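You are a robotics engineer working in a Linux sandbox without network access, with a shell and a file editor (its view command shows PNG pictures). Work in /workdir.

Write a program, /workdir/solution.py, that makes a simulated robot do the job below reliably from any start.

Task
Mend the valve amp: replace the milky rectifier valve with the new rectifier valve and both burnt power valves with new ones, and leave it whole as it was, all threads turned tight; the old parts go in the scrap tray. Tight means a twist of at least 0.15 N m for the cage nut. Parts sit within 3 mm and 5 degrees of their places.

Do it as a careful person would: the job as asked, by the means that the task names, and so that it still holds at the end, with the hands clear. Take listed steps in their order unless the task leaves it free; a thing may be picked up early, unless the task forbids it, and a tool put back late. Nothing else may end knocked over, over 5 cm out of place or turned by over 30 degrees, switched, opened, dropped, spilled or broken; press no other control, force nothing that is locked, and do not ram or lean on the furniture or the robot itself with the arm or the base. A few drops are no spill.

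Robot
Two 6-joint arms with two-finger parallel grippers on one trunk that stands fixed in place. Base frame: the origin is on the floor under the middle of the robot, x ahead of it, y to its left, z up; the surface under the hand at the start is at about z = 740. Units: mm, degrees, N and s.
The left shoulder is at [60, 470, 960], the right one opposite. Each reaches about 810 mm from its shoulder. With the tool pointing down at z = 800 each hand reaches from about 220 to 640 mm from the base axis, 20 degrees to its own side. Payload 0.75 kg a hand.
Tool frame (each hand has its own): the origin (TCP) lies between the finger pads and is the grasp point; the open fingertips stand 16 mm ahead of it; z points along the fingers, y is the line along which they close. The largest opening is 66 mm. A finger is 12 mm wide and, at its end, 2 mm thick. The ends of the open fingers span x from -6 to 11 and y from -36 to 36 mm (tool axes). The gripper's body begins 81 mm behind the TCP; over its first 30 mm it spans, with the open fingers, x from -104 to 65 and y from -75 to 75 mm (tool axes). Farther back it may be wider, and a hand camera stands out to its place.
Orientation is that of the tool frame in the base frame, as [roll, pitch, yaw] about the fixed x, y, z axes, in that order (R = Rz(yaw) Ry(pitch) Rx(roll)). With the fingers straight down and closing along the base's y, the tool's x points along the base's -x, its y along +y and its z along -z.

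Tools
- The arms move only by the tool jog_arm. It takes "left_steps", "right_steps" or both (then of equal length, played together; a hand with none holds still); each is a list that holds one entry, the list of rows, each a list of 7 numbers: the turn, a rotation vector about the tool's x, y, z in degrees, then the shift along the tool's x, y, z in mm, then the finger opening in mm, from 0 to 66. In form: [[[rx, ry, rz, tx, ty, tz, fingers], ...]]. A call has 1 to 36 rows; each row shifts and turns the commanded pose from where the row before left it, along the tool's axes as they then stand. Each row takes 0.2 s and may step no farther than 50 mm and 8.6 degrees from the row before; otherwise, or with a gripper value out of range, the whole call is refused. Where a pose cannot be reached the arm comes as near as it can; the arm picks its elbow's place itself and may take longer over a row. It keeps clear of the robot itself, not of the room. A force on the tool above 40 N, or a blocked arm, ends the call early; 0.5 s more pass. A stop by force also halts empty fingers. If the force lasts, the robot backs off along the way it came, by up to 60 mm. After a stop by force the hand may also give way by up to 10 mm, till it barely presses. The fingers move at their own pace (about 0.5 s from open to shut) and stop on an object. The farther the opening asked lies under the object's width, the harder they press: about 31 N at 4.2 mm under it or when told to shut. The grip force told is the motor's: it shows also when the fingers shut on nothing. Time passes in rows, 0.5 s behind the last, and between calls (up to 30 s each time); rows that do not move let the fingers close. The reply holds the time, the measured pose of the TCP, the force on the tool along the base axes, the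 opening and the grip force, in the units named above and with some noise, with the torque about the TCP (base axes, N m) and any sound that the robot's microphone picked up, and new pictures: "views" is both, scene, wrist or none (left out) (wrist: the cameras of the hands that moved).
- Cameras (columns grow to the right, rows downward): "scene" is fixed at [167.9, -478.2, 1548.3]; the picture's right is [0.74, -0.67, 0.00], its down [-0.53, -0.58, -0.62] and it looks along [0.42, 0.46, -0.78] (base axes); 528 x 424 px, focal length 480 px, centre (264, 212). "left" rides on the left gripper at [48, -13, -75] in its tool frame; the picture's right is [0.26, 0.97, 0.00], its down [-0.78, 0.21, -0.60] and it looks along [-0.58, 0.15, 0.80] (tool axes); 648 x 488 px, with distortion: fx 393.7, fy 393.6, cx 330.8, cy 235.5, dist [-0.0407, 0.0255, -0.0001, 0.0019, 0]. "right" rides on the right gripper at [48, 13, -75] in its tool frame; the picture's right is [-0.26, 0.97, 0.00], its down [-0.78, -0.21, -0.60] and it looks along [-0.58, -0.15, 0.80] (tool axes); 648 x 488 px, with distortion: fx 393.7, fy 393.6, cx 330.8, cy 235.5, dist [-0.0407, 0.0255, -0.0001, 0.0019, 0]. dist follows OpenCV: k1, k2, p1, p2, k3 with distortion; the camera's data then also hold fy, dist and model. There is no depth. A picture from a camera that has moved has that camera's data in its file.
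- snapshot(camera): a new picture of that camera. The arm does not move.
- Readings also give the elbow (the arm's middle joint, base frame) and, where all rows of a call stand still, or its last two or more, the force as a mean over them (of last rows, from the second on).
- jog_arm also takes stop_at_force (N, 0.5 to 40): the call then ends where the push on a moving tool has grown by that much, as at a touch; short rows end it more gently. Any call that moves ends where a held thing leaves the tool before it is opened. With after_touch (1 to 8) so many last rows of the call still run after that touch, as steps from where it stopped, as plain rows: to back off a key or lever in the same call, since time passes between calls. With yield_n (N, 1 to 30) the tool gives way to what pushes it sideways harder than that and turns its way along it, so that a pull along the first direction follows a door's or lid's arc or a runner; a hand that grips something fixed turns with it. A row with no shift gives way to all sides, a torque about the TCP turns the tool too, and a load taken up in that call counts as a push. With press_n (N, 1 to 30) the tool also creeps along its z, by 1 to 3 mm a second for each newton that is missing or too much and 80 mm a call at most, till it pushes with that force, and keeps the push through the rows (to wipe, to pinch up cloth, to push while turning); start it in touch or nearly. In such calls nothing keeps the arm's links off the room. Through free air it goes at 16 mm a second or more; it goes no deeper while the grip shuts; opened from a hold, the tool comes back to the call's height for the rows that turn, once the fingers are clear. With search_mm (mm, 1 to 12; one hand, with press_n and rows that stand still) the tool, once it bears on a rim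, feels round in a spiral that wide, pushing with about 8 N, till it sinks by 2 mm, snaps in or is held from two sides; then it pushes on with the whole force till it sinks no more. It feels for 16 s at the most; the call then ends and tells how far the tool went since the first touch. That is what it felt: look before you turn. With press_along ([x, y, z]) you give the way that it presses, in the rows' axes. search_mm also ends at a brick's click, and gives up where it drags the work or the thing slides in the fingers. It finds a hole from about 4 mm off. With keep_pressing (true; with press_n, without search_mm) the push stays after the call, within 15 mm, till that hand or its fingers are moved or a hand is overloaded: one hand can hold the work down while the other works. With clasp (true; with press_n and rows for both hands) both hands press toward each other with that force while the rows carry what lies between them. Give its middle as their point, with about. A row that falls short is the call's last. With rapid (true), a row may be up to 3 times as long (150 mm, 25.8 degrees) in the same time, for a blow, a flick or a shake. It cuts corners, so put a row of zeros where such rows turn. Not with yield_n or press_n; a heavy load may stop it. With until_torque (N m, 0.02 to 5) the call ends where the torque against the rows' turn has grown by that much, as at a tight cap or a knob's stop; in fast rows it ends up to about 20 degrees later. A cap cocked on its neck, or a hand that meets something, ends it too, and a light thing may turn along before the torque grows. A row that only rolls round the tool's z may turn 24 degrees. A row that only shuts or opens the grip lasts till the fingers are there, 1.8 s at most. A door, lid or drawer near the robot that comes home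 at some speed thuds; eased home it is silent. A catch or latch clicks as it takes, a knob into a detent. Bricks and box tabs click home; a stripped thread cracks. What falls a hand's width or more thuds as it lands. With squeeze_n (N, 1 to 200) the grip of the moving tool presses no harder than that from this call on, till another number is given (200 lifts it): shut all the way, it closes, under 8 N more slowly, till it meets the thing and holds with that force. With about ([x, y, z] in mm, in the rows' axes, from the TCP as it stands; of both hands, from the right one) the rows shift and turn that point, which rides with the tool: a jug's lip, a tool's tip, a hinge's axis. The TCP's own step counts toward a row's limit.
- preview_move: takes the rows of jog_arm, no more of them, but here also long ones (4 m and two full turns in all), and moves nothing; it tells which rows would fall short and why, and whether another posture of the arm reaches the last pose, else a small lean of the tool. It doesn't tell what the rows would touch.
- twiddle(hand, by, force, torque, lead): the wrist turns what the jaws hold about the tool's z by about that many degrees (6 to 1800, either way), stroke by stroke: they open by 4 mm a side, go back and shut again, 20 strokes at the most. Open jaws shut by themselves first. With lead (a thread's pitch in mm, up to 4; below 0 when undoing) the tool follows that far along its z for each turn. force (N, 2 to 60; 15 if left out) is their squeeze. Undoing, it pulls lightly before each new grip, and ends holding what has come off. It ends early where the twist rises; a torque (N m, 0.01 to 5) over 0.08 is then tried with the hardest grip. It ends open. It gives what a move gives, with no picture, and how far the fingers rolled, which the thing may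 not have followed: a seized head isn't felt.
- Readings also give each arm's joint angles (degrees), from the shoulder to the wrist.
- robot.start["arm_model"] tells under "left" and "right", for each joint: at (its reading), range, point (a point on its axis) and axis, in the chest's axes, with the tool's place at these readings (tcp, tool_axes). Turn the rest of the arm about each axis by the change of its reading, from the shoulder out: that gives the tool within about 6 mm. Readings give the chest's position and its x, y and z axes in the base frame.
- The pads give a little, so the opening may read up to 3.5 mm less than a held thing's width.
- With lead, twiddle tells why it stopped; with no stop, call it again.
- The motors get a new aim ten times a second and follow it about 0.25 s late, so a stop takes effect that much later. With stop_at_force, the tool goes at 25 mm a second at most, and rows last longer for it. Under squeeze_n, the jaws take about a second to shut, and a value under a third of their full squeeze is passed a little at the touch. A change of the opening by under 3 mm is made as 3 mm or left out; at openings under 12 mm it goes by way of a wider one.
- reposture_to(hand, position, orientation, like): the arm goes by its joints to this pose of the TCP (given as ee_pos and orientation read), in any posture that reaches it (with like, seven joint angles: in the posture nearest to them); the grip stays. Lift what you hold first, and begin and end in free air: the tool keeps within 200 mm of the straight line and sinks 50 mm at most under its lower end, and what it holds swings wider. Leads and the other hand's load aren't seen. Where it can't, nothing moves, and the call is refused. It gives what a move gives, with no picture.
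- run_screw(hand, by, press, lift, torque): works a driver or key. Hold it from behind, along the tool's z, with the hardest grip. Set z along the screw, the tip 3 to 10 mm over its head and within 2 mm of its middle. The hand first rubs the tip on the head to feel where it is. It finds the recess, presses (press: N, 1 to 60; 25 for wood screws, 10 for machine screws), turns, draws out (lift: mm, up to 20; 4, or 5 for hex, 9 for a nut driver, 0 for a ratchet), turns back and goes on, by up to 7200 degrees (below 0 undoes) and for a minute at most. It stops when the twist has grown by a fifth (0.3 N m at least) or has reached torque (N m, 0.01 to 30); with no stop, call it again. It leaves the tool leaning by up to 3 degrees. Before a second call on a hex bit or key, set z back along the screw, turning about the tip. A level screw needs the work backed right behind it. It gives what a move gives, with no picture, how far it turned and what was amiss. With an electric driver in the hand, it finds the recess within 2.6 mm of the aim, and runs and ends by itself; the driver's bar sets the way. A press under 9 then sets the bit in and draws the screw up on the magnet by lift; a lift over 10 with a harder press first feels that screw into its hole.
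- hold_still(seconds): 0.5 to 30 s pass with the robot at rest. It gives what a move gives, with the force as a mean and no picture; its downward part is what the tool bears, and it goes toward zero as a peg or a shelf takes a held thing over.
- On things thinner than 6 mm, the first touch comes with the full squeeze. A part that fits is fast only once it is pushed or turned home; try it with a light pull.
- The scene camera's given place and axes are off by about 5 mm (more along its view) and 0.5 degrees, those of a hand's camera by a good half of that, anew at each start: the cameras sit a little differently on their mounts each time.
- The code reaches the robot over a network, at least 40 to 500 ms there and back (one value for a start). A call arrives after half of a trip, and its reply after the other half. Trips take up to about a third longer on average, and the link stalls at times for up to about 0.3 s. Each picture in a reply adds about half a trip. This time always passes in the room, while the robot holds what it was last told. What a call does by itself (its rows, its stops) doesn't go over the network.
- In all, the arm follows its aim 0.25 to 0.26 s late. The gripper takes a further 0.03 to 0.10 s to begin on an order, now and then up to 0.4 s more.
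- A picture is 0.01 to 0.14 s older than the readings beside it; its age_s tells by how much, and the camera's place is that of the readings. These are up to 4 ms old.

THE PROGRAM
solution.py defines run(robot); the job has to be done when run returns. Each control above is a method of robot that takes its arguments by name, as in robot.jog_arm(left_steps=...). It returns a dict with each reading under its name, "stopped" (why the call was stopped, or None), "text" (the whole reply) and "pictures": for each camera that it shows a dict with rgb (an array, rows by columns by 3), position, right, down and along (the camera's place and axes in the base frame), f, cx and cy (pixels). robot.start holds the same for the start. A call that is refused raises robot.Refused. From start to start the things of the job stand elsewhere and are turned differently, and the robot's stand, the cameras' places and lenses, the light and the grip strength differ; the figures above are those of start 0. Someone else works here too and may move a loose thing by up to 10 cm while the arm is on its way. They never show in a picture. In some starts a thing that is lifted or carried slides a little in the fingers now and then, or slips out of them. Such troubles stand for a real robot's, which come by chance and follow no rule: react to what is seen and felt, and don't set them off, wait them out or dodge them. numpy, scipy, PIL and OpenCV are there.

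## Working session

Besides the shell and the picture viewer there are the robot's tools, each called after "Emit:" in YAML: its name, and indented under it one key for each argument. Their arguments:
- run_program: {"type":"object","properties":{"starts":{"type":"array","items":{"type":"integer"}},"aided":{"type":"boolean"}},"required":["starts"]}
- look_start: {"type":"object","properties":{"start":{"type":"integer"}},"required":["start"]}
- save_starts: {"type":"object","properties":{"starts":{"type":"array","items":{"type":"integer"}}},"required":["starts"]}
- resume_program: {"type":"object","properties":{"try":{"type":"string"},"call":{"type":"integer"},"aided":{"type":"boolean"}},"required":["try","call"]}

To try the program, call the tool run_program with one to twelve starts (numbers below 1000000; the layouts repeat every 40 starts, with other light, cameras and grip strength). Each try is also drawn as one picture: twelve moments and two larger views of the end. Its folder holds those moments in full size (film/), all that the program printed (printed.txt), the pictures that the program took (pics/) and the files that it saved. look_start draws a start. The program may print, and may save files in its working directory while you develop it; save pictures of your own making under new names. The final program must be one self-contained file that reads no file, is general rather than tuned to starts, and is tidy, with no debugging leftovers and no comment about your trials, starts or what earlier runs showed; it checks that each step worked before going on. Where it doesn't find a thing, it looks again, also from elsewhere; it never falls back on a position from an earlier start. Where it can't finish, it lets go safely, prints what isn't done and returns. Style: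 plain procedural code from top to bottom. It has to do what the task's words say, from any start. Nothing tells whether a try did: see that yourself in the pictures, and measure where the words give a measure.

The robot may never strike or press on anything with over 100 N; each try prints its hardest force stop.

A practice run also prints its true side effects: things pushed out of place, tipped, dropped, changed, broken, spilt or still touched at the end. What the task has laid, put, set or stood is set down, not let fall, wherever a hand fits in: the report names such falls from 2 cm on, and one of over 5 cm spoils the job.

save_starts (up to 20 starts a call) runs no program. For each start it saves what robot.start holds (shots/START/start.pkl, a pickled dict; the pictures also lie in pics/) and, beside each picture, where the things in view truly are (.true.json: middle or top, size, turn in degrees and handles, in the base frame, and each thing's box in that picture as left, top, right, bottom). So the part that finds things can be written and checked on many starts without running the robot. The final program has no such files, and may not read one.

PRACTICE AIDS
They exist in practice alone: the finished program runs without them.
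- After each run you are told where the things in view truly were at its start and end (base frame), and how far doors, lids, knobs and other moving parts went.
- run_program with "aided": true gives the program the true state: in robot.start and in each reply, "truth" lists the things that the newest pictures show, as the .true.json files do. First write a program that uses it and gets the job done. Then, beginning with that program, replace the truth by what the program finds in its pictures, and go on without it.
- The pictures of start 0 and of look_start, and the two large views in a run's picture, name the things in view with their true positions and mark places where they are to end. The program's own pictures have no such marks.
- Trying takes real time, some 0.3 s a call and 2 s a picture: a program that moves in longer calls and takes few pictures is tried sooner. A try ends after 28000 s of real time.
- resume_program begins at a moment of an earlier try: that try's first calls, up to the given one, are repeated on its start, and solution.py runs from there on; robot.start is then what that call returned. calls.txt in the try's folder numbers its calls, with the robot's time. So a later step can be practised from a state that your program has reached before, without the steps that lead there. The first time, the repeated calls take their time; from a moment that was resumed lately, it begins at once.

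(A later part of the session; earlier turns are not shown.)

View /workdir/runs/004_start0/film.png

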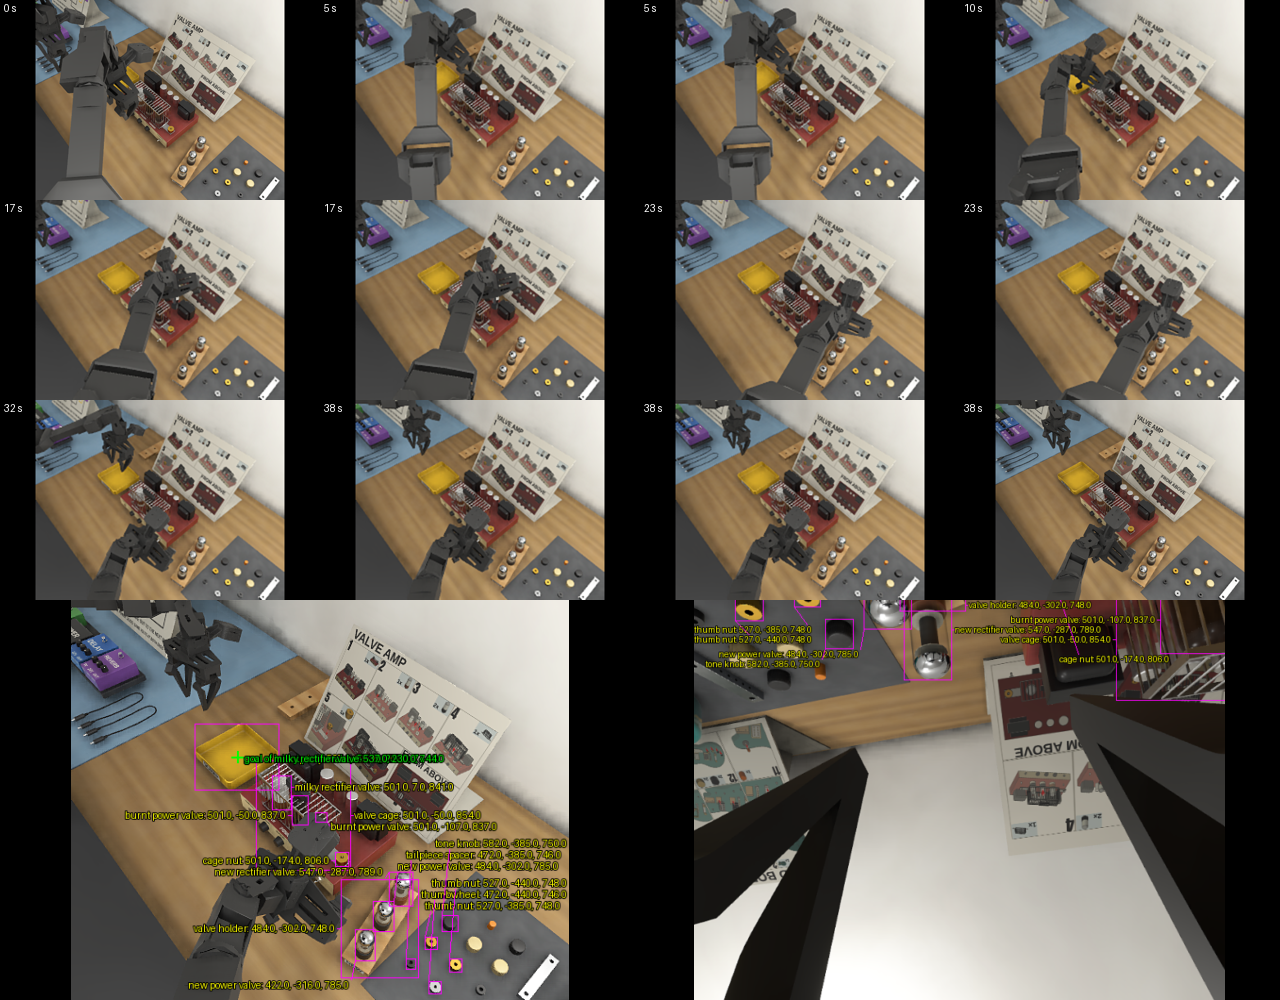

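```bash
cd /workdir; cat > mont.py <<'E'
import sys
from PIL import Image, ImageDraw
def mont(files,out,cols=3,rot=False,scale=1.0):
    ims=[Image.open(f).convert('RGB') for f in files]
    if rot: ims=[i.rotate(180) for i in ims]
    ims=[i.resize((int(i.width*scale),int(i.height*scale)),Image.LANCZOS) for i in ims]
    w=max(i.width for i in ims);h=max(i.height for i in ims)
    rows=(len(ims)+cols-1)//cols
    m=Image.new('RGB',(w*min(cols,len(ims)),h*rows))
    for k,i in enumerate(ims):
        ImageDraw.Draw(i).text((3,3),files[k].split('/')[-1],fill=(255,255,0))
        m.paste(i,((k%cols)*w,(k//cols)*h))
    m.save(out)
if __name__=='__main__':
    a=sys.argv[1:]
    rot='-r' in a; a=[x for x in a if x!='-r']
    sc=1.0;cols=3
    for x in list(a):
        if x.startswith('-s'): sc=float(x[2:]);a.remove(x)
        elif x.startswith('-c'): cols=int(x[2:]);a.remove(x)
    mont(a,'v/m.png',cols,rot,sc)
E
p=runs/004_start0/pics; python3 mont.py -r -c2 $p/002_right.png $p/006_right.png $p/017_left.png $p/019_left.png
```

```text
(no output)
```

View /workdir/v/m.png

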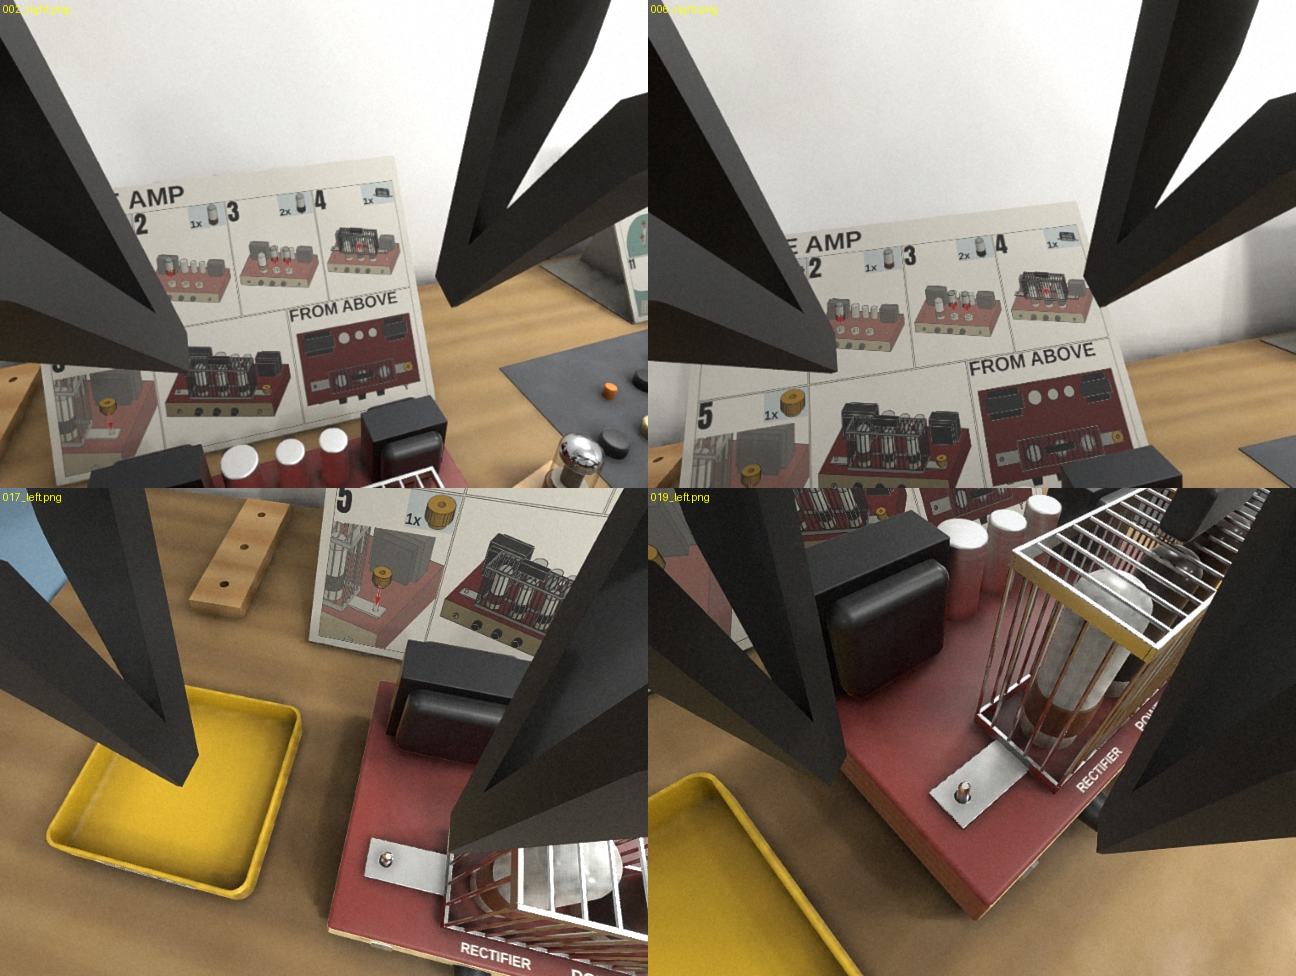

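```bash
cd /workdir; df -h . | tail -1; python3 -c "import cv2,scipy,numpy;print(cv2.__version__,scipy.__version__,numpy.__version__)"; python3 -c "import matplotlib; print(matplotlib.__version__)"; mkdir -p dev; cat > dev/kin.py <<'E'
import numpy as np
from scipy.spatial.transform import Rotation as Rot
SIDE={'left':1,'right':-1}
def rz(a): return Rot.from_euler('z',a,degrees=True).as_matrix()
def ry(a): return Rot.from_euler('y',a,degrees=True).as_matrix()
def rx(a): return Rot.from_euler('x',a,degrees=True).as_matrix()
def T(R=None,p=(0,0,0)):
    M=np.eye(4)
    if R is not None: M[:3,:3]=R
    M[:3,3]=p; return M
def tool(p,az=0,tilt=0,roll=0):
    """fingers lean by tilt from straight down toward azimuth az"""
    return T(rz(az)@ry(-tilt)@np.diag([-1.,1,-1])@rz(roll),p)
def read_pose(r,h):
    return T(Rot.from_euler('xyz',r[h+'_orientation'],degrees=True).as_matrix(),r[h+'_ee_pos'])
L1=np.hypot(300,60);A1=np.degrees(np.arctan2(60,300));L2=300.;L3=200.
def fk(h,q):
    s=-SIDE[h]
    q1,q2,_,q4,q5,q6,q7=q
    M=T(rz(s*q1),(60,470*SIDE[h],960))@T(ry(q2))@T(ry(q4),(60,0,300))@T(rz(s*q5))@T(ry(q6),(0,0,300))@T(rz(s*q7),(0,0,L3))
    return M
def ik(h,M):
    s=-SIDE[h]
    w=M[:3,3]-L3*M[:3,2]-np.array([60,470*SIDE[h],960])
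    d=np.linalg.norm(w)
    az=np.degrees(np.arctan2(w[1],w[0]))
    dd=min(d,L1+L2-1e-6)
    el=np.degrees(np.arctan2(np.hypot(w[0],w[1]),w[2]))
    a=np.degrees(np.arccos((L1**2+dd*dd-L2**2)/(2*L1*dd)))
    b=np.degrees(np.arccos((L2**2+dd*dd-L1**2)/(2*L2*dd)))
    q2=el-a-A1;q4=el+b-q2
    W=(rz(az)@ry(q2+q4)).T@M[:3,:3]
    q5,q6,q7=Rot.from_matrix(W).as_euler('ZYZ',degrees=True)
    return np.array([s*az,q2,0,q4,s*q5,q6,s*q7]),d
def delta(A,B):
    """B relative to A in base axes: shift, rotvec deg"""
    return B[:3,3]-A[:3,3],np.degrees(Rot.from_matrix(B[:3,:3]@A[:3,:3].T).as_rotvec())
E
cd dev; python3 -c "
from kin import *
import pickle
np.set_printoptions(precision=1,suppress=True)
for r in pickle.load(open('../runs/004_start0/log.pkl','rb'))[::2]:
  for h in SIDE:
    q=r[h+'_joint angles'];M=read_pose(r,h)
    print(h,*delta(M,fk(h,q)),ik(h,M)[0]-q,round(ik(h,M)[1]))
print(Rot.from_euler('ZYZ',[1,2,3]).as_quat())
for h,p in (('right',(501,7,860)),('right',(501,-50,860)),('right',(501,-107,860)),('right',(501,-174,810)),('right',(501,-50,1010)),('left',(501,7,860)),('left',(501,-50,860)),('left',(501,-107,860)),('left',(501,-50,1010))):
  az=np.degrees(np.arctan2(p[1]-470*SIDE[h],p[0]-60))
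  print(h,p,round(az),[(t,round(ik(h,tool(p,az,t))[1]),round(ik(h,tool(p,az,t))[0][5])) for t in (0,10,20,30,40,50,60,75,90)])
"
```

```text
/dev/vda        252G  1.6G   80G   2% /
4.12.0 1.16.1 2.3.5
left [ 0.3 -0.4 -0.1] [-0.1  0.   0. ] [ 0.  -0.1  0.   0.1 -0.1  0.   0. ] 421
right [-0.   0.7 -0.8] [0.1 0.  0. ] [-0.  -0.1  0.  -0.1 -0.1  0.2 -0. ] 528
left [ 0.2  0.2 -0.4] [0.1 0.1 0. ] [ 0.  -0.1  0.   0.   0.  -0.1  0. ] 420
right [ 0.3 -0.1 -0.5] [-0.  0.  0.] [ 0.   0.5  0.  -1.1 -0.1  0.6 -0.1] 606
left [ 0.6 -0.1  0.2] [-0.  -0.1  0. ] [ 0.  -0.1  0.   0.1  0.   0.   0. ] 420
right [0.1 0.9 0.3] [0.  0.  0.1] [-0.  -0.1  0.   0.2 -0.1 -0.   0.1] 537
left [ 0.3 -0.1 -0.6] [0. 0. 0.] [ 0.  -0.1  0.  -0.   0.   0.1  0. ] 420
right [ 1.   0.1 -0.8] [-0.  0.  0.] [ 0.1 -0.2  0.   0.2 -0.   0.   0.1] 490
left [ 0.  -0.4 -0.4] [-0.   0.1 -0.1] [-0.  -0.1  0.   0.  -0.1 -0.   0.1] 420
right [ 0.2  0.1 -0.3] [-0.1  0.   0. ] [ 0.  -0.1  0.   0.1 -0.  -0.   0.1] 491
left [-0.  -0.6 -0.5] [ 0.   0.1 -0.1] [-0.1 -0.1  0.   0.  -0.  -0.   0. ] 419
right [0.5 0.5 0.1] [0.  0.  0.1] [ 0.  -0.1  0.   0.1 -0.3  0.   0.4] 367
left [ 0.   0.1 -0.6] [0. 0. 0.] [ 0.   0.1  0.  -0.4 -0.   0.2 -0. ] 605
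right [ 0.2  0.8 -0.4] [-0.   0.1  0.1] [-0.1 -0.1  0.   0.1 -0.   0.   0. ] 311
left [ 0.5 -0.5 -0.1] [-0.  -0.  -0.1] [-0.  -0.1  0.   0.2  0.  -0.1  0.1] 518
right [ 0.5 -0.  -0.5] [-0.1  0.1  0. ] [ 0.1 -0.1  0.   0.1 -0.   0.   0.1] 310
[ 0.7  0.5  0.5 -0.2]
right (501, 7, 860) 47 [(0, 657, 99), (10, 622, 89), (20, 588, 64), (30, 554, 44), (40, 524, 25), (50, 497, 8), (60, 476, 9), (75, 459, 32), (90, 461, 54)]
right (501, -50, 860) 44 [(0, 617, 99), (10, 582, 73), (20, 548, 54), (30, 514, 36), (40, 483, 19), (50, 457, 2), (60, 436, 15), (75, 419, 39), (90, 421, 60)]
right (501, -107, 860) 39 [(0, 580, 83), (10, 545, 64), (20, 510, 47), (30, 477, 30), (40, 446, 14), (50, 419, 3), (60, 398, 20), (75, 381, 44), (90, 384, 66)]
right (501, -174, 810) 34 [(0, 533, 67), (10, 499, 50), (20, 464, 34), (30, 432, 18), (40, 403, 1), (50, 379, 15), (60, 361, 32), (75, 352, 56), (90, 364, 78)]
right (501, -50, 1010) 44 [(0, 658, 112), (10, 625, 103), (20, 591, 81), (30, 556, 60), (40, 522, 42), (50, 490, 25), (60, 461, 8), (75, 428, 17), (90, 412, 41)]
left (501, 7, 860) -46 [(0, 647, 99), (10, 612, 89), (20, 578, 61), (30, 544, 41), (40, 514, 24), (50, 487, 6), (60, 466, 10), (75, 449, 34), (90, 451, 55)]
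left (501, -50, 860) -50 [(0, 689, 98), (10, 654, 89), (20, 620, 78), (30, 586, 52), (40, 556, 32), (50, 529, 14), (60, 509, 3), (75, 491, 27), (90, 492, 48)]
left (501, -107, 860) -53 [(0, 733, 98), (10, 698, 88), (20, 664, 78), (30, 630, 67), (40, 600, 47), (50, 574, 24), (60, 553, 6), (75, 535, 18), (90, 536, 39)]
left (501, -50, 1010) -50 [(0, 726, 110), (10, 693, 101), (20, 658, 91), (30, 623, 81), (40, 589, 57), (50, 558, 35), (60, 530, 17), (75, 499, 8), (90, 484, 31)]Traceback (most recent call last):
  File "<string>", line 1, in <module>
    import matplotlib; print(matplotlib.__version__)
    ^^^^^^^^^^^^^^^^^
ModuleNotFoundError: No module named 'matplotlib'
```

```bash
cd /workdir; cat > dev/rig.py <<'E'
import numpy as np, pickle
from kin import *
np.set_printoptions(precision=1,suppress=True,linewidth=200)
class Rig:
    def __init__(s,robot):
        s.robot=robot; s.r=robot.start; s.log=[]; s.keep('start',s.r)
        s.cmd={h:read_pose(s.r,h) for h in SIDE}; s.grip={h:66 for h in SIDE}
    def keep(s,tag,r):
        s.r=r
        d=dict(r); d['tag']=tag
        d['pictures']={c:{k:v for k,v in p.items() if k!='rgb'} for c,p in (r.get('pictures') or {}).items()}
        s.log.append(d); pickle.dump(s.log,open('log.pkl','wb'))
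        return r
    def rows(s,h,A,B,g,step=30,turn=8):
        rv=Rot.from_matrix(A[:3,:3].T@B[:3,:3]).as_rotvec(); dp=B[:3,3]-A[:3,3]
        n=int(max(1,np.ceil(np.linalg.norm(dp)/step),np.ceil(np.degrees(np.linalg.norm(rv))/turn)))
        rows=[];Rc=A[:3,:3]
        for i in range(n):
            rows.append([float(a) for a in (*np.degrees(rv/n),*(Rc.T@dp/n),g)]); Rc=Rc@Rot.from_rotvec(rv/n).as_matrix()
            q,d=ik(h,T(Rc,A[:3,3]+dp*(i+1)/n))
            if d>603 or abs(q[6])>172: print('  !! reach',h,i,round(d),q)
        return rows
    def go(s,h,M,g=None,views='none',tag='',step=30,rest=2,quiet=False,**k):
        if g is not None: s.grip[h]=g
        g=s.grip[h]
        rows=s.rows(h,s.cmd[h],M,g,step)+[[0,0,0,0,0,0,g]]*rest
        while rows:
            r=s.robot.jog_arm(**{h+'_steps':[rows[:36]]},views=views if len(rows)<=36 else 'none',**k); rows=rows[36:]
            s.keep(tag,r)
            if r['stopped']: break
        s.cmd[h]=M.copy() if not r['stopped'] else read_pose(r,h)
        if not quiet: s.show(h,M,tag)
        return r
    def show(s,h,M,tag=''):
        r=s.r; e=delta(M,read_pose(r,h))
        print(len(s.log)-1,tag,h[0],M[:3,3],'err',e[0],e[1],'F',r.get(h+'_mean force',r[h+'_wrist_force']),'gap',r[h+'_finger_gap'],r[h+'_finger_force'],'q',r[h+'_joint angles'],r['stopped'] or '')
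E
cat > solution.py <<'E'
import sys; sys.path.insert(0,'/workdir/dev')
from rig import *
def run(robot):
    g=Rig(robot)
    g.go('left',tool([300,300,1060]))
    R='right'
    for p,az,t in [([400,-150,1000],0,0),([400,-60,980],20,0),([400,-60,900],20,0),([380,-40,830],0,10),([380,-140,830],0,10),([440,-174,900],0,0),([480,-174,860],0,0),([480,-200,860],60,0),([501,-230,860],90,10),([501,-200,980],90,0),([520,-130,970],60,20),([480,-50,970],40,25),([430,-300,960],0,0),([450,-310,880],13,0),([520,-300,880],13,0),([480,-350,870],100,0),([350,-330,820],13,10),([350,-300,1000],0,0)]:
        g.go(R,tool(p,az,t),views='wrist')
    M=tool([400,-150,950],40,25)
    g.go(R,M)
    for i in range(3): g.go(R,M,tag='zero')
    for ax in range(3):
        for sg in (1,-1):
            for i in range(6):
                M=M.copy(); M[ax,3]+=sg*1.5; g.go(R,M,tag='small',rest=0)
    g.go(R,tool([300,-300,1000]))
    L='left'
    for p,az,t in [([400,100,1000],0,0),([400,60,900],-20,10),([380,20,830],-10,20),([460,80,860],-40,15),([501,140,860],-90,15),([501,130,980],-90,20),([470,20,980],-40,25),([450,230,900],0,0),([300,300,1000],0,0)]:
        g.go(L,tool(p,az,t),views='wrist')
E
```

```text
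(no output)
```

Emit:
run_program:
  starts: [0]
  aided: true

```text
start 0: the program ran to its end; ended at 122 s after 69 calls; force stops 1, the hardest at 48 N; side effects: none; picture: runs/005_start0/film.png
truly, at the start (base frame, mm): valve cage middle [501.0, -50.0, 854.0], turned -90.0 degrees; new rectifier valve middle [547.0, -287.0, 789.0], turned -77.0 degrees; new power valve middle [484.0, -302.0, 785.0], turned -77.0 degrees; new power valve middle [422.0, -316.0, 785.0], turned -77.0 degrees; cage nut middle [501.0, -174.0, 806.0], turned -90.0 degrees; milky rectifier valve middle [501.0, 7.0, 841.0], turned -90.0 degrees; burnt power valve middle [501.0, -50.0, 837.0], turned -90.0 degrees; burnt power valve middle [501.0, -107.0, 837.0], turned -90.0 degrees; scrap tray top [537.0, 230.0, 744.0], turned -90.0 degrees; valve holder middle [484.0, -302.0, 748.0], turned -77.0 degrees; valve amplifier middle [540.0, -50.0, 800.0], turned -90.0 degrees
truly, at the end (base frame, mm): valve cage middle [501.0, -50.0, 854.0], turned -90.0 degrees; new rectifier valve middle [547.0, -287.0, 789.0], turned -77.0 degrees; new power valve middle [484.0, -302.0, 785.0], turned -77.0 degrees; new power valve middle [422.0, -316.0, 785.0], turned -77.0 degrees; milky rectifier valve middle [501.0, 7.0, 841.0], turned -90.0 degrees; burnt power valve middle [501.0, -50.0, 837.0], turned -90.0 degrees; burnt power valve middle [501.0, -107.0, 837.0], turned -90.0 degrees; scrap tray top [537.0, 230.0, 744.0], turned -90.0 degrees; valve holder middle [484.0, -302.0, 748.0], turned -77.0 degrees; tailpiece spacer middle [472.0, -385.0, 746.0], turned -90.0 degrees; power plug middle [310.0, 515.0, 746.0], turned 80.0 degrees; thumbwheel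 middle [472.0, -440.0, 746.0], turned -90.0 degrees; thumb nut middle [527.0, -385.0, 748.0], turned -90.0 degrees; scrap tray middle [537.0, 230.0, 755.0], turned -90.0 degrees; power plug middle [310.0, 555.0, 746.0], turned -60.0 degrees; power lead middle [409.0, 535.0, 743.0]
2, -1.5] gap 66.1 0.1 q [44.4, 9.2, 0.0, 103.5, -3.6, 42.9, 7.0] 
53 small r [ 400. -150.  959.] err [-1.1 -0.7 -8.9] [-0.7  0.1 -0.7] F [0.4, -0.5, -1.7] gap 66.1 0.0 q [44.4, 9.1, 0.0, 103.4, -3.6, 43.2, 7.0] 
54 small r [ 400.  -150.   957.5] err [-1.1 -0.6 -7. ] [-0.7  0.1 -0.7] F [0.3, 0.2, 0.0] gap 66.1 0.0 q [44.4, 9.1, 0.0, 103.4, -3.6, 43.3, 7.0] 
55 small r [ 400. -150.  956.] err [-0.4  0.2 -5.2] [-0.5 -0.1 -0.6] F [1.8, 1.7, 0.3] gap 66.1 0.1 q [44.4, 9.1, 0.0, 103.4, -3.6, 43.0, 7.0] 
56 small r [ 400.  -150.   954.5] err [ 0.1  1.  -3.2] [-0.3 -0.2 -0.6] F [1.5, 0.7, 0.3] gap 66.1 0.1 q [44.4, 9.1, 0.0, 103.4, -3.6, 42.8, 7.0] 
57 small r [ 400. -150.  953.] err [ 0.6  1.5 -1.4] [-0.1 -0.5 -0.6] F [1.7, 1.5, 0.6] gap 66.1 0.0 q [44.4, 9.1, 0.0, 103.4, -3.6, 42.5, 7.0] 
58 small r [ 400.  -150.   951.5] err [0.8 1.6 0.5] [ 0.  -0.6 -0.6] F [1.3, 1.1, 1.1] gap 66.1 0.1 q [44.4, 9.1, 0.0, 103.4, -3.6, 42.2, 7.0] 
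59 small r [ 400. -150.  950.] err [0.7 1.4 1.1] [ 0.1 -0.6 -0.6] F [1.2, 1.7, 0.7] gap 66.1 0.0 q [44.4, 9.0, 0.0, 103.6, -3.6, 42.1, 7.0] 
60  r [ 300. -300. 1000.] err [-0.9  2.5 -4.8] [ 0.2 -0.5 -0.4] F [2.96, 1.98, 0.52] gap 66.1 0.0 q [35.9, -10.9, 0.0, 114.6, -0.1, 75.8, 36.3] 
61  l [ 400.  100. 1000.] err [ 0.6  0.1 -3.4] [-0.   0.3  0.1] F [-3.39, 3.86, -1.69] gap 66.1 0.0 q [47.2, 30.5, 0.0, 57.9, 0.3, 91.8, 47.3] 
62  l [400.  60. 900.] err [ 0.1 -2.1 -0.3] [-0.1  0.4  0.5] F [0.51, -0.76, 1.33] gap 66.1 0.1 q [52.3, 33.8, 0.0, 71.7, -5.4, 66.5, 34.6] 
63  l [380.  20. 830.] err [ 0.8 -1.5 -0.7] [0.3 0.4 0.4] F [0.15, -0.58, 0.66] gap 66.1 0.1 q [60.0, 40.4, 0.0, 75.7, -18.9, 52.8, 60.3] 
64  l [460.  80. 860.] err [ -3.5   0.6 -19.1] [1.6 1.6 0. ] F [-1.16, 1.11, -2.03] gap 66.1 0.1 q [45.0, 39.3, 0.0, 74.0, -1.6, 54.0, 5.7] 
65  l [501. 140. 860.] err [-1.  -0.9 -5.4] [0.2 0.6 0.1] F [-4.63, 2.95, -0.15] gap 66.1 0.1 q [32.4, 40.6, 0.0, 69.1, 14.2, 63.4, -63.0] 
66  l [501. 130. 980.] err [  0.2   0.4 -25.5] [ 1.7  2.3 -0.3] F [-0.22, -0.08, -1.71] gap 66.1 0.0 q [31.7, 37.1, 0.0, 56.7, 17.1, 78.9, -60.5] 
67  l [470.  20. 980.] err [ 1.6  0.5 -3.5] [ 0.2  0.6 -0.3] F [-4.31, 4.89, -1.15] gap 66.1 0.0 q [48.6, 36.9, 0.0, 54.2, -3.6, 64.8, 9.2] 
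68  l [450. 230. 900.] err [ -0.6  -1.9 -16.1] [ 0.8  1.6 -0.2] F [4.01, -2.85, -1.0] gap 66.1 0.1 q [31.8, 26.9, 0.0, 86.1, 0.2, 68.9, 31.5] 
69  l [ 300.  300. 1000.] err [ 4.1  0.3 -5.7] [0.3 0.9 0.1] F [2.83, -1.82, 0.4] gap 66.1 0.0 q [34.7, -9.6, 0.0, 113.4, 0.3, 77.1, 34.7]
```

```bash
cd /workdir; cut -c1-220 runs/005_start0/printed.txt | sed 's/gap 66.1 0.. //' | head -56; ls runs/005_start0/pics/*.png | xargs -n1 basename | tr '\n' ' '
```

```text
1  l [ 300.  300. 1060.] err [ 1.3 -1.5 -2.9] [ 0.2  0.5 -0. ] F [2.86, -1.61, 1.54] q [35.3, -11.6, 0.0, 103.3, 0.2, 88.8, 35.3] 
2  r [ 400. -150. 1000.] err [-3.2 -1.7  4.2] [-0.   0.2  0.1] F [-3.28, -2.96, -1.1] q [43.3, 21.2, 0.0, 71.5, 0.2, 87.4, 43.2] 
3  r [400. -60. 980.] err [0.3 0.2 5. ] [ 0.1 -0.1 -0.3] F [-3.9, -4.81, -1.22] q [50.3, 38.7, 0.0, 46.0, 0.1, 95.2, 30.5] 
4  r [400. -60. 900.] err [0.6 2.2 7.7] [ 0.6 -0.4  0. ] F [0.3, 0.15, 1.1] q [50.4, 39.3, 0.0, 59.6, 0.1, 80.4, 30.4] 
5  r [380. -40. 830.] err [0.8 0.8 5.4] [ 0.5 -0.1 -0.1] F [0.09, 0.66, 1.0] q [56.3, 40.4, 0.0, 72.8, -9.3, 61.1, 60.5] 
6  r [ 380. -140.  830.] err [ -2.4  -0.3 -11.5] [-1.   1.2 -0.1] F [2.5, 3.43, -1.61] q [49.2, 29.1, 0.0, 97.2, -9.6, 49.1, 55.2] 
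7  r [ 440. -174.  900.] err [-1.4  0.8 -0.5] [ 0.2  0.1 -0. ] F [-2.2, -2.17, -0.09] q [38.0, 28.7, 0.0, 79.7, 0.3, 71.6, 37.9] 
8  r [ 480. -174.  860.] err [-18.7   4.4  21.3] [0.2 1.  4.1] F [-26.97, -16.3, 17.33] gap 65.5 0.0 q [36.5, 34.4, 0.0, 73.6, 0.8, 72.8, 32.1] stopped in row 4 (right hand): the force on the tool passed its limit at 48 
9  r [ 480. -200.  860.] err [2.3 3.7 6.4] [ 0.7 -1.  -1.1] F [0.85, 0.9, 1.1] q [33.0, 34.5, 0.0, 76.4, 0.0, 67.9, -26.0] 
10  r [ 501. -230.  860.] err [ -1.4   1.5 -12.3] [-0.1  0.8 -1. ] F [4.81, 2.42, -0.96] q [25.1, 34.1, 0.0, 81.6, 10.5, 61.0, -68.8] 
11  r [ 501. -200.  980.] err [ 0.1 -1.7  4.6] [ 0.7 -0.9 -0.6] F [-4.4, -3.02, -0.75] q [31.3, 32.8, 0.0, 56.4, 0.1, 89.7, -58.1] 
12  r [ 520. -130.  970.] err [ 3.5 -2.7 -8.4] [-0.4  0.1 -0.8] F [4.13, 2.58, 0.52] q [33.1, 33.0, 0.0, 62.6, 9.1, 66.9, -28.4] 
13  r [480. -50. 970.] err [ 3.  -3.  -4.9] [-0.1 -0.1 -0.8] F [-2.03, -1.87, -1.24] q [45.6, 32.7, 0.0, 63.8, -3.3, 58.7, 7.3] 
14  r [ 430. -300.  960.] err [ 0.7  3.1 -8.4] [ 0.   0.2 -0.3] F [3.41, 1.83, -0.33] q [25.0, 12.6, 0.0, 94.6, 0.1, 73.1, 25.2] 
15  r [ 450. -310.  880.] err [1.6 3.8 5.8] [ 0.9 -1.4 -0.7] F [0.09, 0.27, 1.18] q [22.6, 18.8, 0.0, 98.9, 0.3, 60.7, 10.1] 
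16  r [ 520. -300.  880.] err [-1.8  1.5  4.1] [ 0.6 -1.  -0.7] F [-4.2, -1.16, 0.1] q [20.4, 30.6, 0.0, 79.7, 0.3, 68.6, 8.0] 
17  r [ 480. -350.  870.] err [-3.3  2.7 -9.7] [ 0.3  0.6 -1. ] F [4.32, 1.71, -1.52] q [16.2, 24.0, 0.0, 96.1, 0.5, 60.5, -83.1] 
18  r [ 350. -330.  820.] err [ 0.9  1.5 -5.9] [ 0.1 -0.1 -0.9] F [2.64, 1.74, -2.02] q [27.5, 8.8, 0.0, 133.2, -5.3, 28.2, 19.8] 
19  r [ 350. -300. 1000.] err [-3.5 -1.4 -8. ] [-0.1  0.3 -0.6] F [0.89, 0.22, -1.95] q [30.4, -3.3, 0.0, 107.0, 0.1, 76.6, 31.0] 
20  r [ 400. -150.  950.] err [-0.4 -2.2  2.7] [ 0.3 -0.8 -0.9] F [-2.41, -2.15, -0.05] q [44.2, 8.2, 0.0, 104.5, -3.8, 41.7, 7.3] 
21 zero r [ 400. -150.  950.] err [-0.2 -1.8  2.9] [ 0.3 -0.8 -0.9] F [-2.29, -2.69, 0.31] q [44.2, 8.3, 0.0, 104.4, -3.8, 41.7, 7.3] 
22 zero r [ 400. -150.  950.] err [ 0.  -1.3  3. ] [ 0.4 -0.9 -0.9] F [-2.26, -2.5, 0.43] q [44.2, 8.3, 0.0, 104.4, -3.8, 41.7, 7.3] 
23 zero r [ 400. -150.  950.] err [ 0.2 -1.1  3.1] [ 0.4 -0.9 -0.9] F [-1.84, -1.63, 0.21] q [44.2, 8.3, 0.0, 104.3, -3.8, 41.7, 7.3] 
24 small r [ 401.5 -150.   950. ] err [-0.9 -0.8  3.1] [ 0.4 -0.9 -0.7] F [-2.7, -2.2, 0.3] q [44.2, 8.4, 0.0, 104.2, -3.7, 41.7, 7.1] 
25 small r [ 403. -150.  950.] err [-1.5  0.2  4.3] [ 0.5 -1.  -0.6] F [-2.4, -2.8, 0.1] q [44.2, 8.5, 0.0, 103.9, -3.6, 41.7, 6.8] 
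26 small r [ 404.5 -150.   950. ] err [-2.1 -0.6  3.5] [ 0.4 -0.9 -0.6] F [-2.9, -2.5, -0.9] q [44.0, 8.6, 0.0, 103.9, -3.4, 41.7, 6.5] 
27 small r [ 406. -150.  950.] err [-1.3 -0.2  4.2] [ 0.6 -1.1 -0.6] F [-2.4, -2.6, -0.9] q [43.8, 8.8, 0.0, 103.5, -3.3, 41.7, 6.3] 
28 small r [ 407.5 -150.   950. ] err [-1.5 -0.7  4.8] [ 0.5 -1.  -0.6] F [-2.9, -3.8, -0.9] q [43.6, 8.9, 0.0, 103.2, -3.1, 41.9, 5.9] 
29 small r [ 409. -150.  950.] err [-2.1 -0.7  4.8] [ 0.6 -1.  -0.6] F [-3.3, -2.5, 0.2] q [43.5, 9.0, 0.0, 103.1, -3.0, 41.9, 5.8] 
30 small r [ 407.5 -150.   950. ] err [-0.4 -0.6  4.9] [ 0.6 -1.  -0.7] F [-3.6, -1.7, -0.1] q [43.5, 9.0, 0.0, 103.0, -3.0, 41.9, 5.8] 
31 small r [ 406. -150.  950.] err [ 1.2 -0.6  4.9] [ 0.6 -1.  -0.7] F [0.8, -1.1, 0.8] q [43.5, 9.0, 0.0, 103.0, -3.0, 41.9, 5.8] 
32 small r [ 404.5 -150.   950. ] err [ 2.4 -0.4  4.8] [ 0.6 -1.  -0.8] F [0.6, 0.5, 1.0] q [43.5, 9.0, 0.0, 103.0, -3.1, 41.9, 6.0] 
33 small r [ 403. -150.  950.] err [2.6 0.2 3.8] [ 0.5 -0.9 -0.8] F [1.6, 0.2, 0.6] q [43.7, 9.0, 0.0, 103.2, -3.2, 41.9, 6.3] 
34 small r [ 401.5 -150.   950. ] err [2.4 0.  2.5] [ 0.3 -0.8 -0.7] F [1.9, 2.2, 1.3] q [43.9, 9.0, 0.0, 103.4, -3.4, 41.9, 6.5] 
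35 small r [ 400. -150.  950.] err [2.8 0.7 2.3] [ 0.3 -0.8 -0.7] F [1.4, 1.7, 0.9] q [44.0, 9.0, 0.0, 103.5, -3.5, 41.9, 6.8] 
36 small r [ 400.  -148.5  950. ] err [ 2.4 -0.3  2. ] [ 0.3 -0.8 -0.7] F [0.2, -0.1, 0.8] q [44.2, 9.0, 0.0, 103.5, -3.6, 41.9, 7.0] 
37 small r [ 400. -147.  950.] err [ 1.5 -1.   1.7] [ 0.3 -0.8 -0.7] F [0.1, -1.8, 1.0] q [44.4, 9.0, 0.0, 103.5, -3.7, 41.9, 7.2] 
38 small r [ 400.  -145.5  950. ] err [ 0.7 -1.4  2.2] [ 0.3 -0.8 -0.8] F [-1.6, -2.5, -0.8] q [44.5, 9.0, 0.0, 103.5, -3.8, 41.9, 7.5] 
39 small r [ 400. -144.  950.] err [ 0.9 -1.3  3.8] [ 0.4 -0.9 -0.8] F [-2.4, -3.3, -0.2] q [44.7, 9.0, 0.0, 103.2, -3.9, 42.0, 7.7] 
40 small r [ 400.  -142.5  950. ] err [ 0.8 -2.3  4.3] [ 0.4 -0.9 -0.7] F [-2.4, -2.6, -1.8] q [44.8, 9.1, 0.0, 103.1, -3.9, 42.1, 7.8] 
41 small r [ 400. -141.  950.] err [ 0.4 -1.8  4.6] [ 0.5 -1.  -0.7] F [-2.4, -3.7, -0.9] q [45.0, 9.2, 0.0, 102.8, -4.1, 42.1, 8.1] 
42 small r [ 400.  -142.5  950. ] err [ 0.5 -0.1  4.7] [ 0.5 -1.  -0.7] F [-1.4, -1.6, 0.5] q [45.1, 9.2, 0.0, 102.8, -4.1, 42.1, 8.1] 
43 small r [ 400. -144.  950.] err [0.6 1.4 4.7] [ 0.5 -1.  -0.7] F [0.7, 1.1, 1.3] q [45.0, 9.2, 0.0, 102.8, -4.1, 42.1, 8.0] 
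44 small r [ 400.  -145.5  950. ] err [0.7 1.8 3.8] [ 0.4 -0.9 -0.6] F [1.3, 0.7, 0.7] q [44.9, 9.2, 0.0, 102.9, -4.0, 42.2, 7.8] 
45 small r [ 400. -147.  950.] err [0.6 1.9 2.4] [ 0.2 -0.8 -0.7] F [0.5, 1.9, 1.0] q [44.8, 9.2, 0.0, 103.1, -4.0, 42.1, 7.7] 
46 small r [ 400.  -148.5  950. ] err [0.5 1.8 1. ] [ 0.1 -0.7 -0.7] F [2.0, 1.4, -0.7] q [44.6, 9.2, 0.0, 103.3, -3.9, 42.1, 7.4] 
47 small r [ 400. -150.  950.] err [1.  2.4 0.6] [ 0.1 -0.7 -0.7] F [2.2, 1.3, 1.3] q [44.5, 9.2, 0.0, 103.5, -3.8, 42.0, 7.2] 
48 small r [ 400.  -150.   951.5] err [ 1.   2.2 -1. ] [ 0.  -0.6 -0.7] F [0.7, 2.1, 0.4] q [44.4, 9.2, 0.0, 103.5, -3.7, 42.0, 7.2] 
49 small r [ 400. -150.  953.] err [ 0.7  1.8 -3.1] [-0.1 -0.5 -0.7] F [0.2, 0.9, -1.6] q [44.4, 9.2, 0.0, 103.5, -3.7, 42.1, 7.1] 
50 small r [ 400.  -150.   954.5] err [-0.1  0.8 -4.7] [-0.3 -0.2 -0.7] F [-0.2, 0.3, -2.1] q [44.4, 9.2, 0.0, 103.5, -3.7, 42.5, 7.1] 
51 small r [ 400. -150.  956.] err [-0.1  0.7 -6. ] [-0.3 -0.2 -0.7] F [0.7, -0.2, -1.6] q [44.4, 9.2, 0.0, 103.5, -3.7, 42.6, 7.1] 
52 small r [ 400.  -150.   957.5] err [-0.7  0.1 -7.8] [-0.5 -0.1 -0.6] F [0.3, 1.2, -1.5] q [44.4, 9.2, 0.0, 103.5, -3.6, 42.9, 7.0] 
53 small r [ 400. -150.  959.] err [-1.1 -0.7 -8.9] [-0.7  0.1 -0.7] F [0.4, -0.5, -1.7] q [44.4, 9.1, 0.0, 103.4, -3.6, 43.2, 7.0] 
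54 small r [ 400.  -150.   957.5] err [-1.1 -0.6 -7. ] [-0.7  0.1 -0.7] F [0.3, 0.2, 0.0] q [44.4, 9.1, 0.0, 103.4, -3.6, 43.3, 7.0] 
55 small r [ 400. -150.  956.] err [-0.4  0.2 -5.2] [-0.5 -0.1 -0.6] F [1.8, 1.7, 0.3] q [44.4, 9.1, 0.0, 103.4, -3.6, 43.0, 7.0] 
56 small r [ 400.  -150.   954.5] err [ 0.1  1.  -3.2] [-0.3 -0.2 -0.6] F [1.5, 0.7, 0.3] q [44.4, 9.1, 0.0, 103.4, -3.6, 42.8, 7.0] 
000_left.png 000_right.png 000_scene.png 002_right.png 003_right.png 005_right.png 006_right.png 007_right.png 009_right.png 010_right.png 011_right.png 013_right.png 014_right.png 015_right.png 017_right.png 018_right.png 020_right.png 021_right.png 022_right.png 024_right.png 025_right.png 076_left.png 078_left.png 079_left.png 080_left.png 082_left.png 083_left.png 084_left.png 086_left.png 087_left.png 
```

```bash
cd /workdir; p=runs/005_start0/pics; python3 mont.py -r -c3 $p/002_right.png $p/005_right.png $p/006_right.png $p/009_right.png $p/011_right.png $p/013_right.png  $p/014_right.png $p/015_right.png $p/017_right.png
```

```text
(no output)
```

View /workdir/v/m.png

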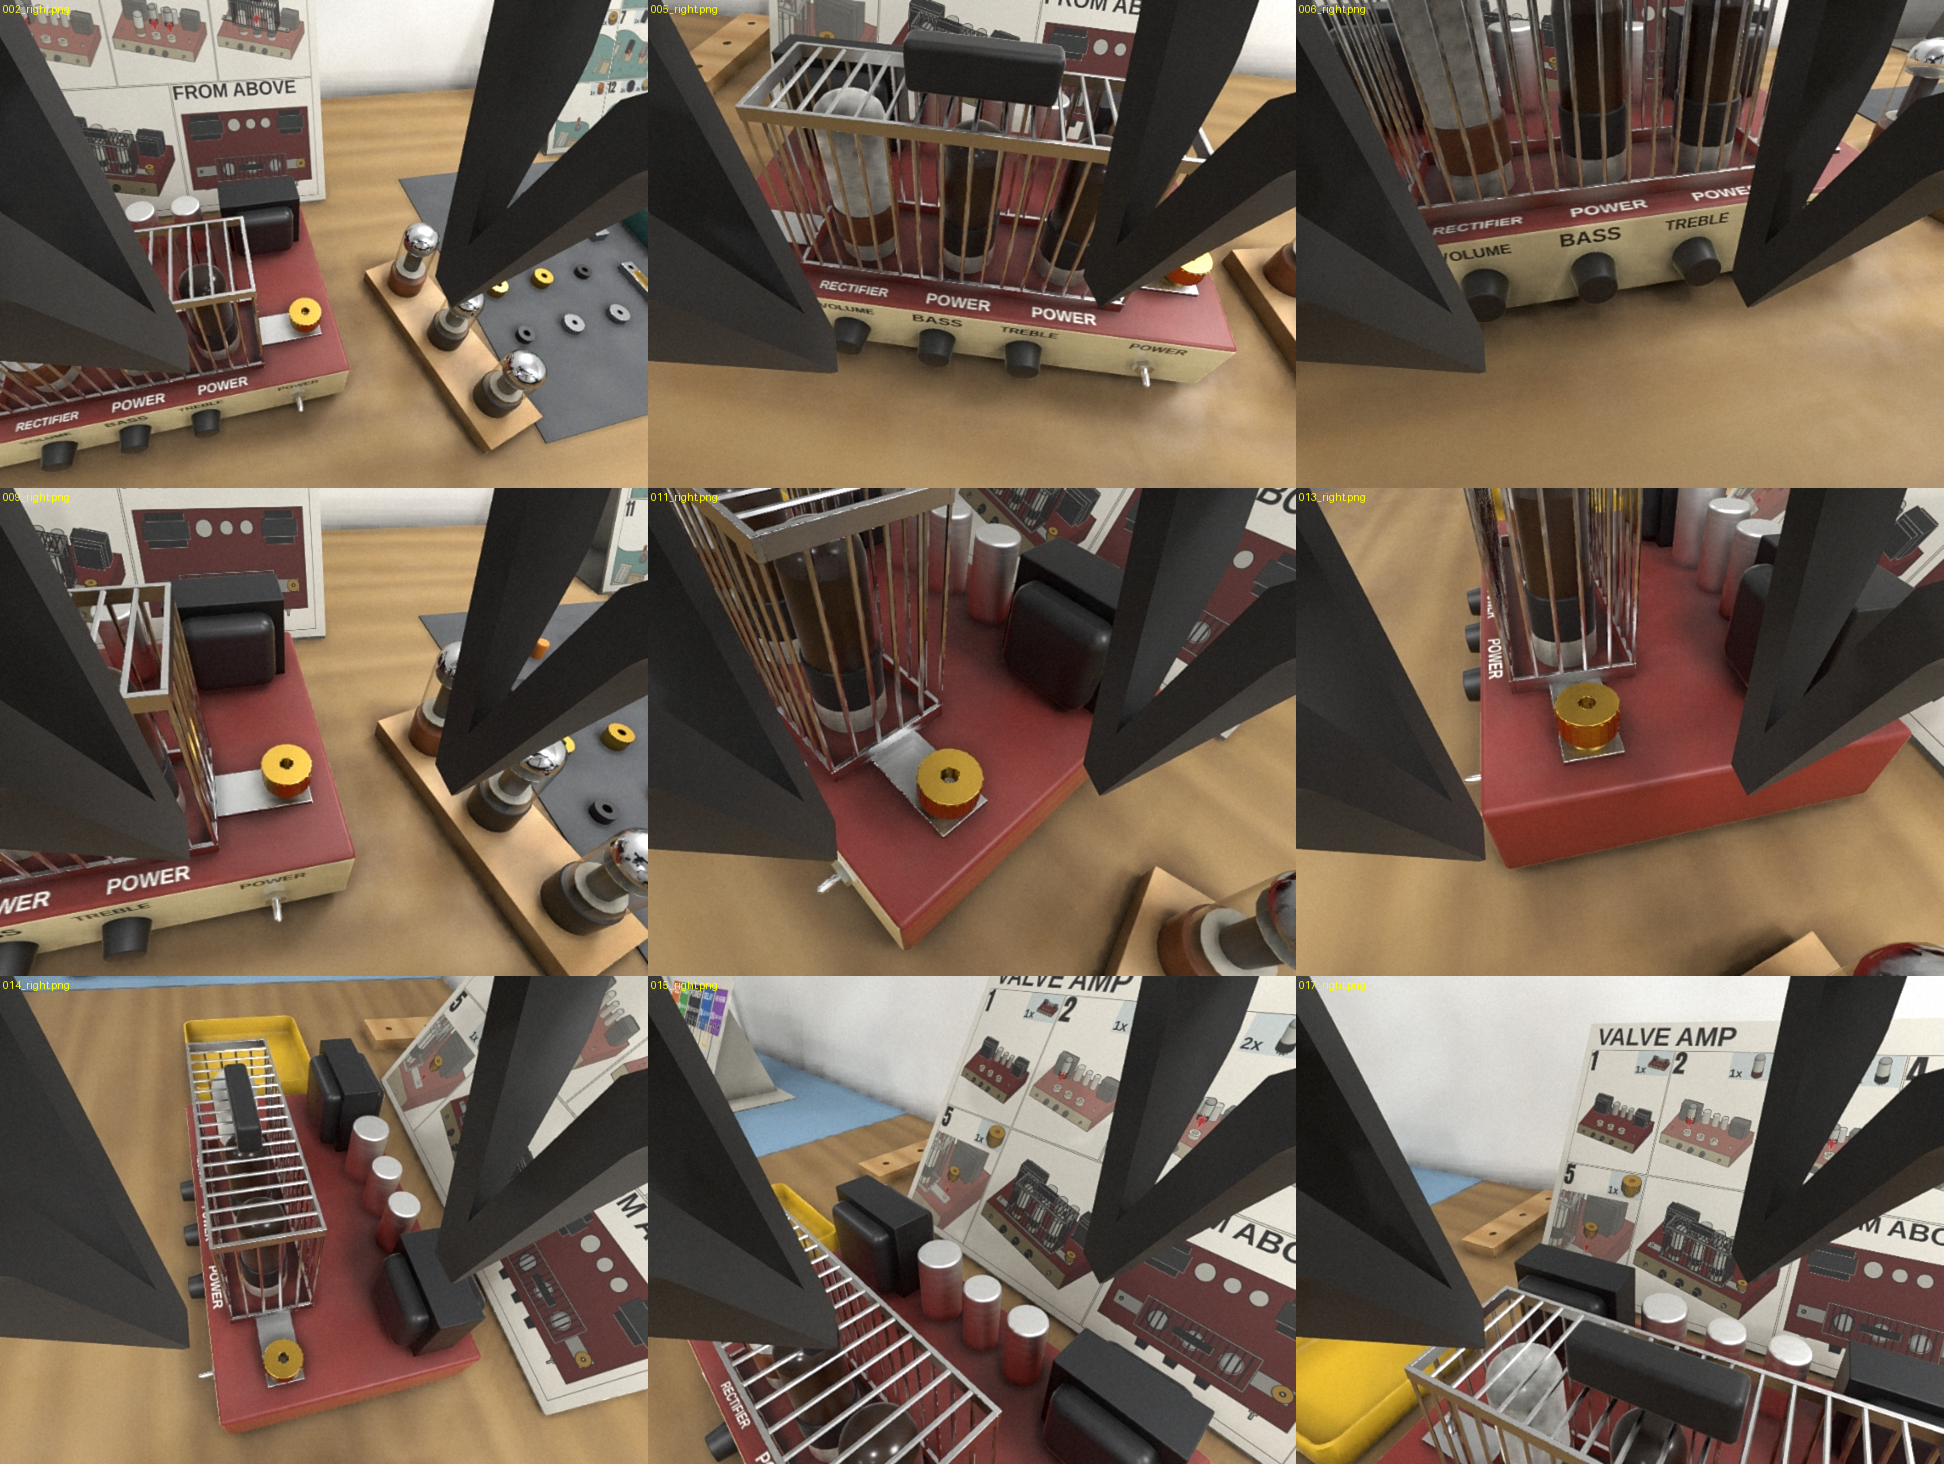

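```bash
cd /workdir; p=runs/005_start0/pics; python3 mont.py -r -c3 $p/018_right.png $p/020_right.png $p/022_right.png $p/024_right.png $p/076_left.png $p/078_left.png  $p/080_left.png $p/082_left.png $p/083_left.png
```

```text
(no output)
```

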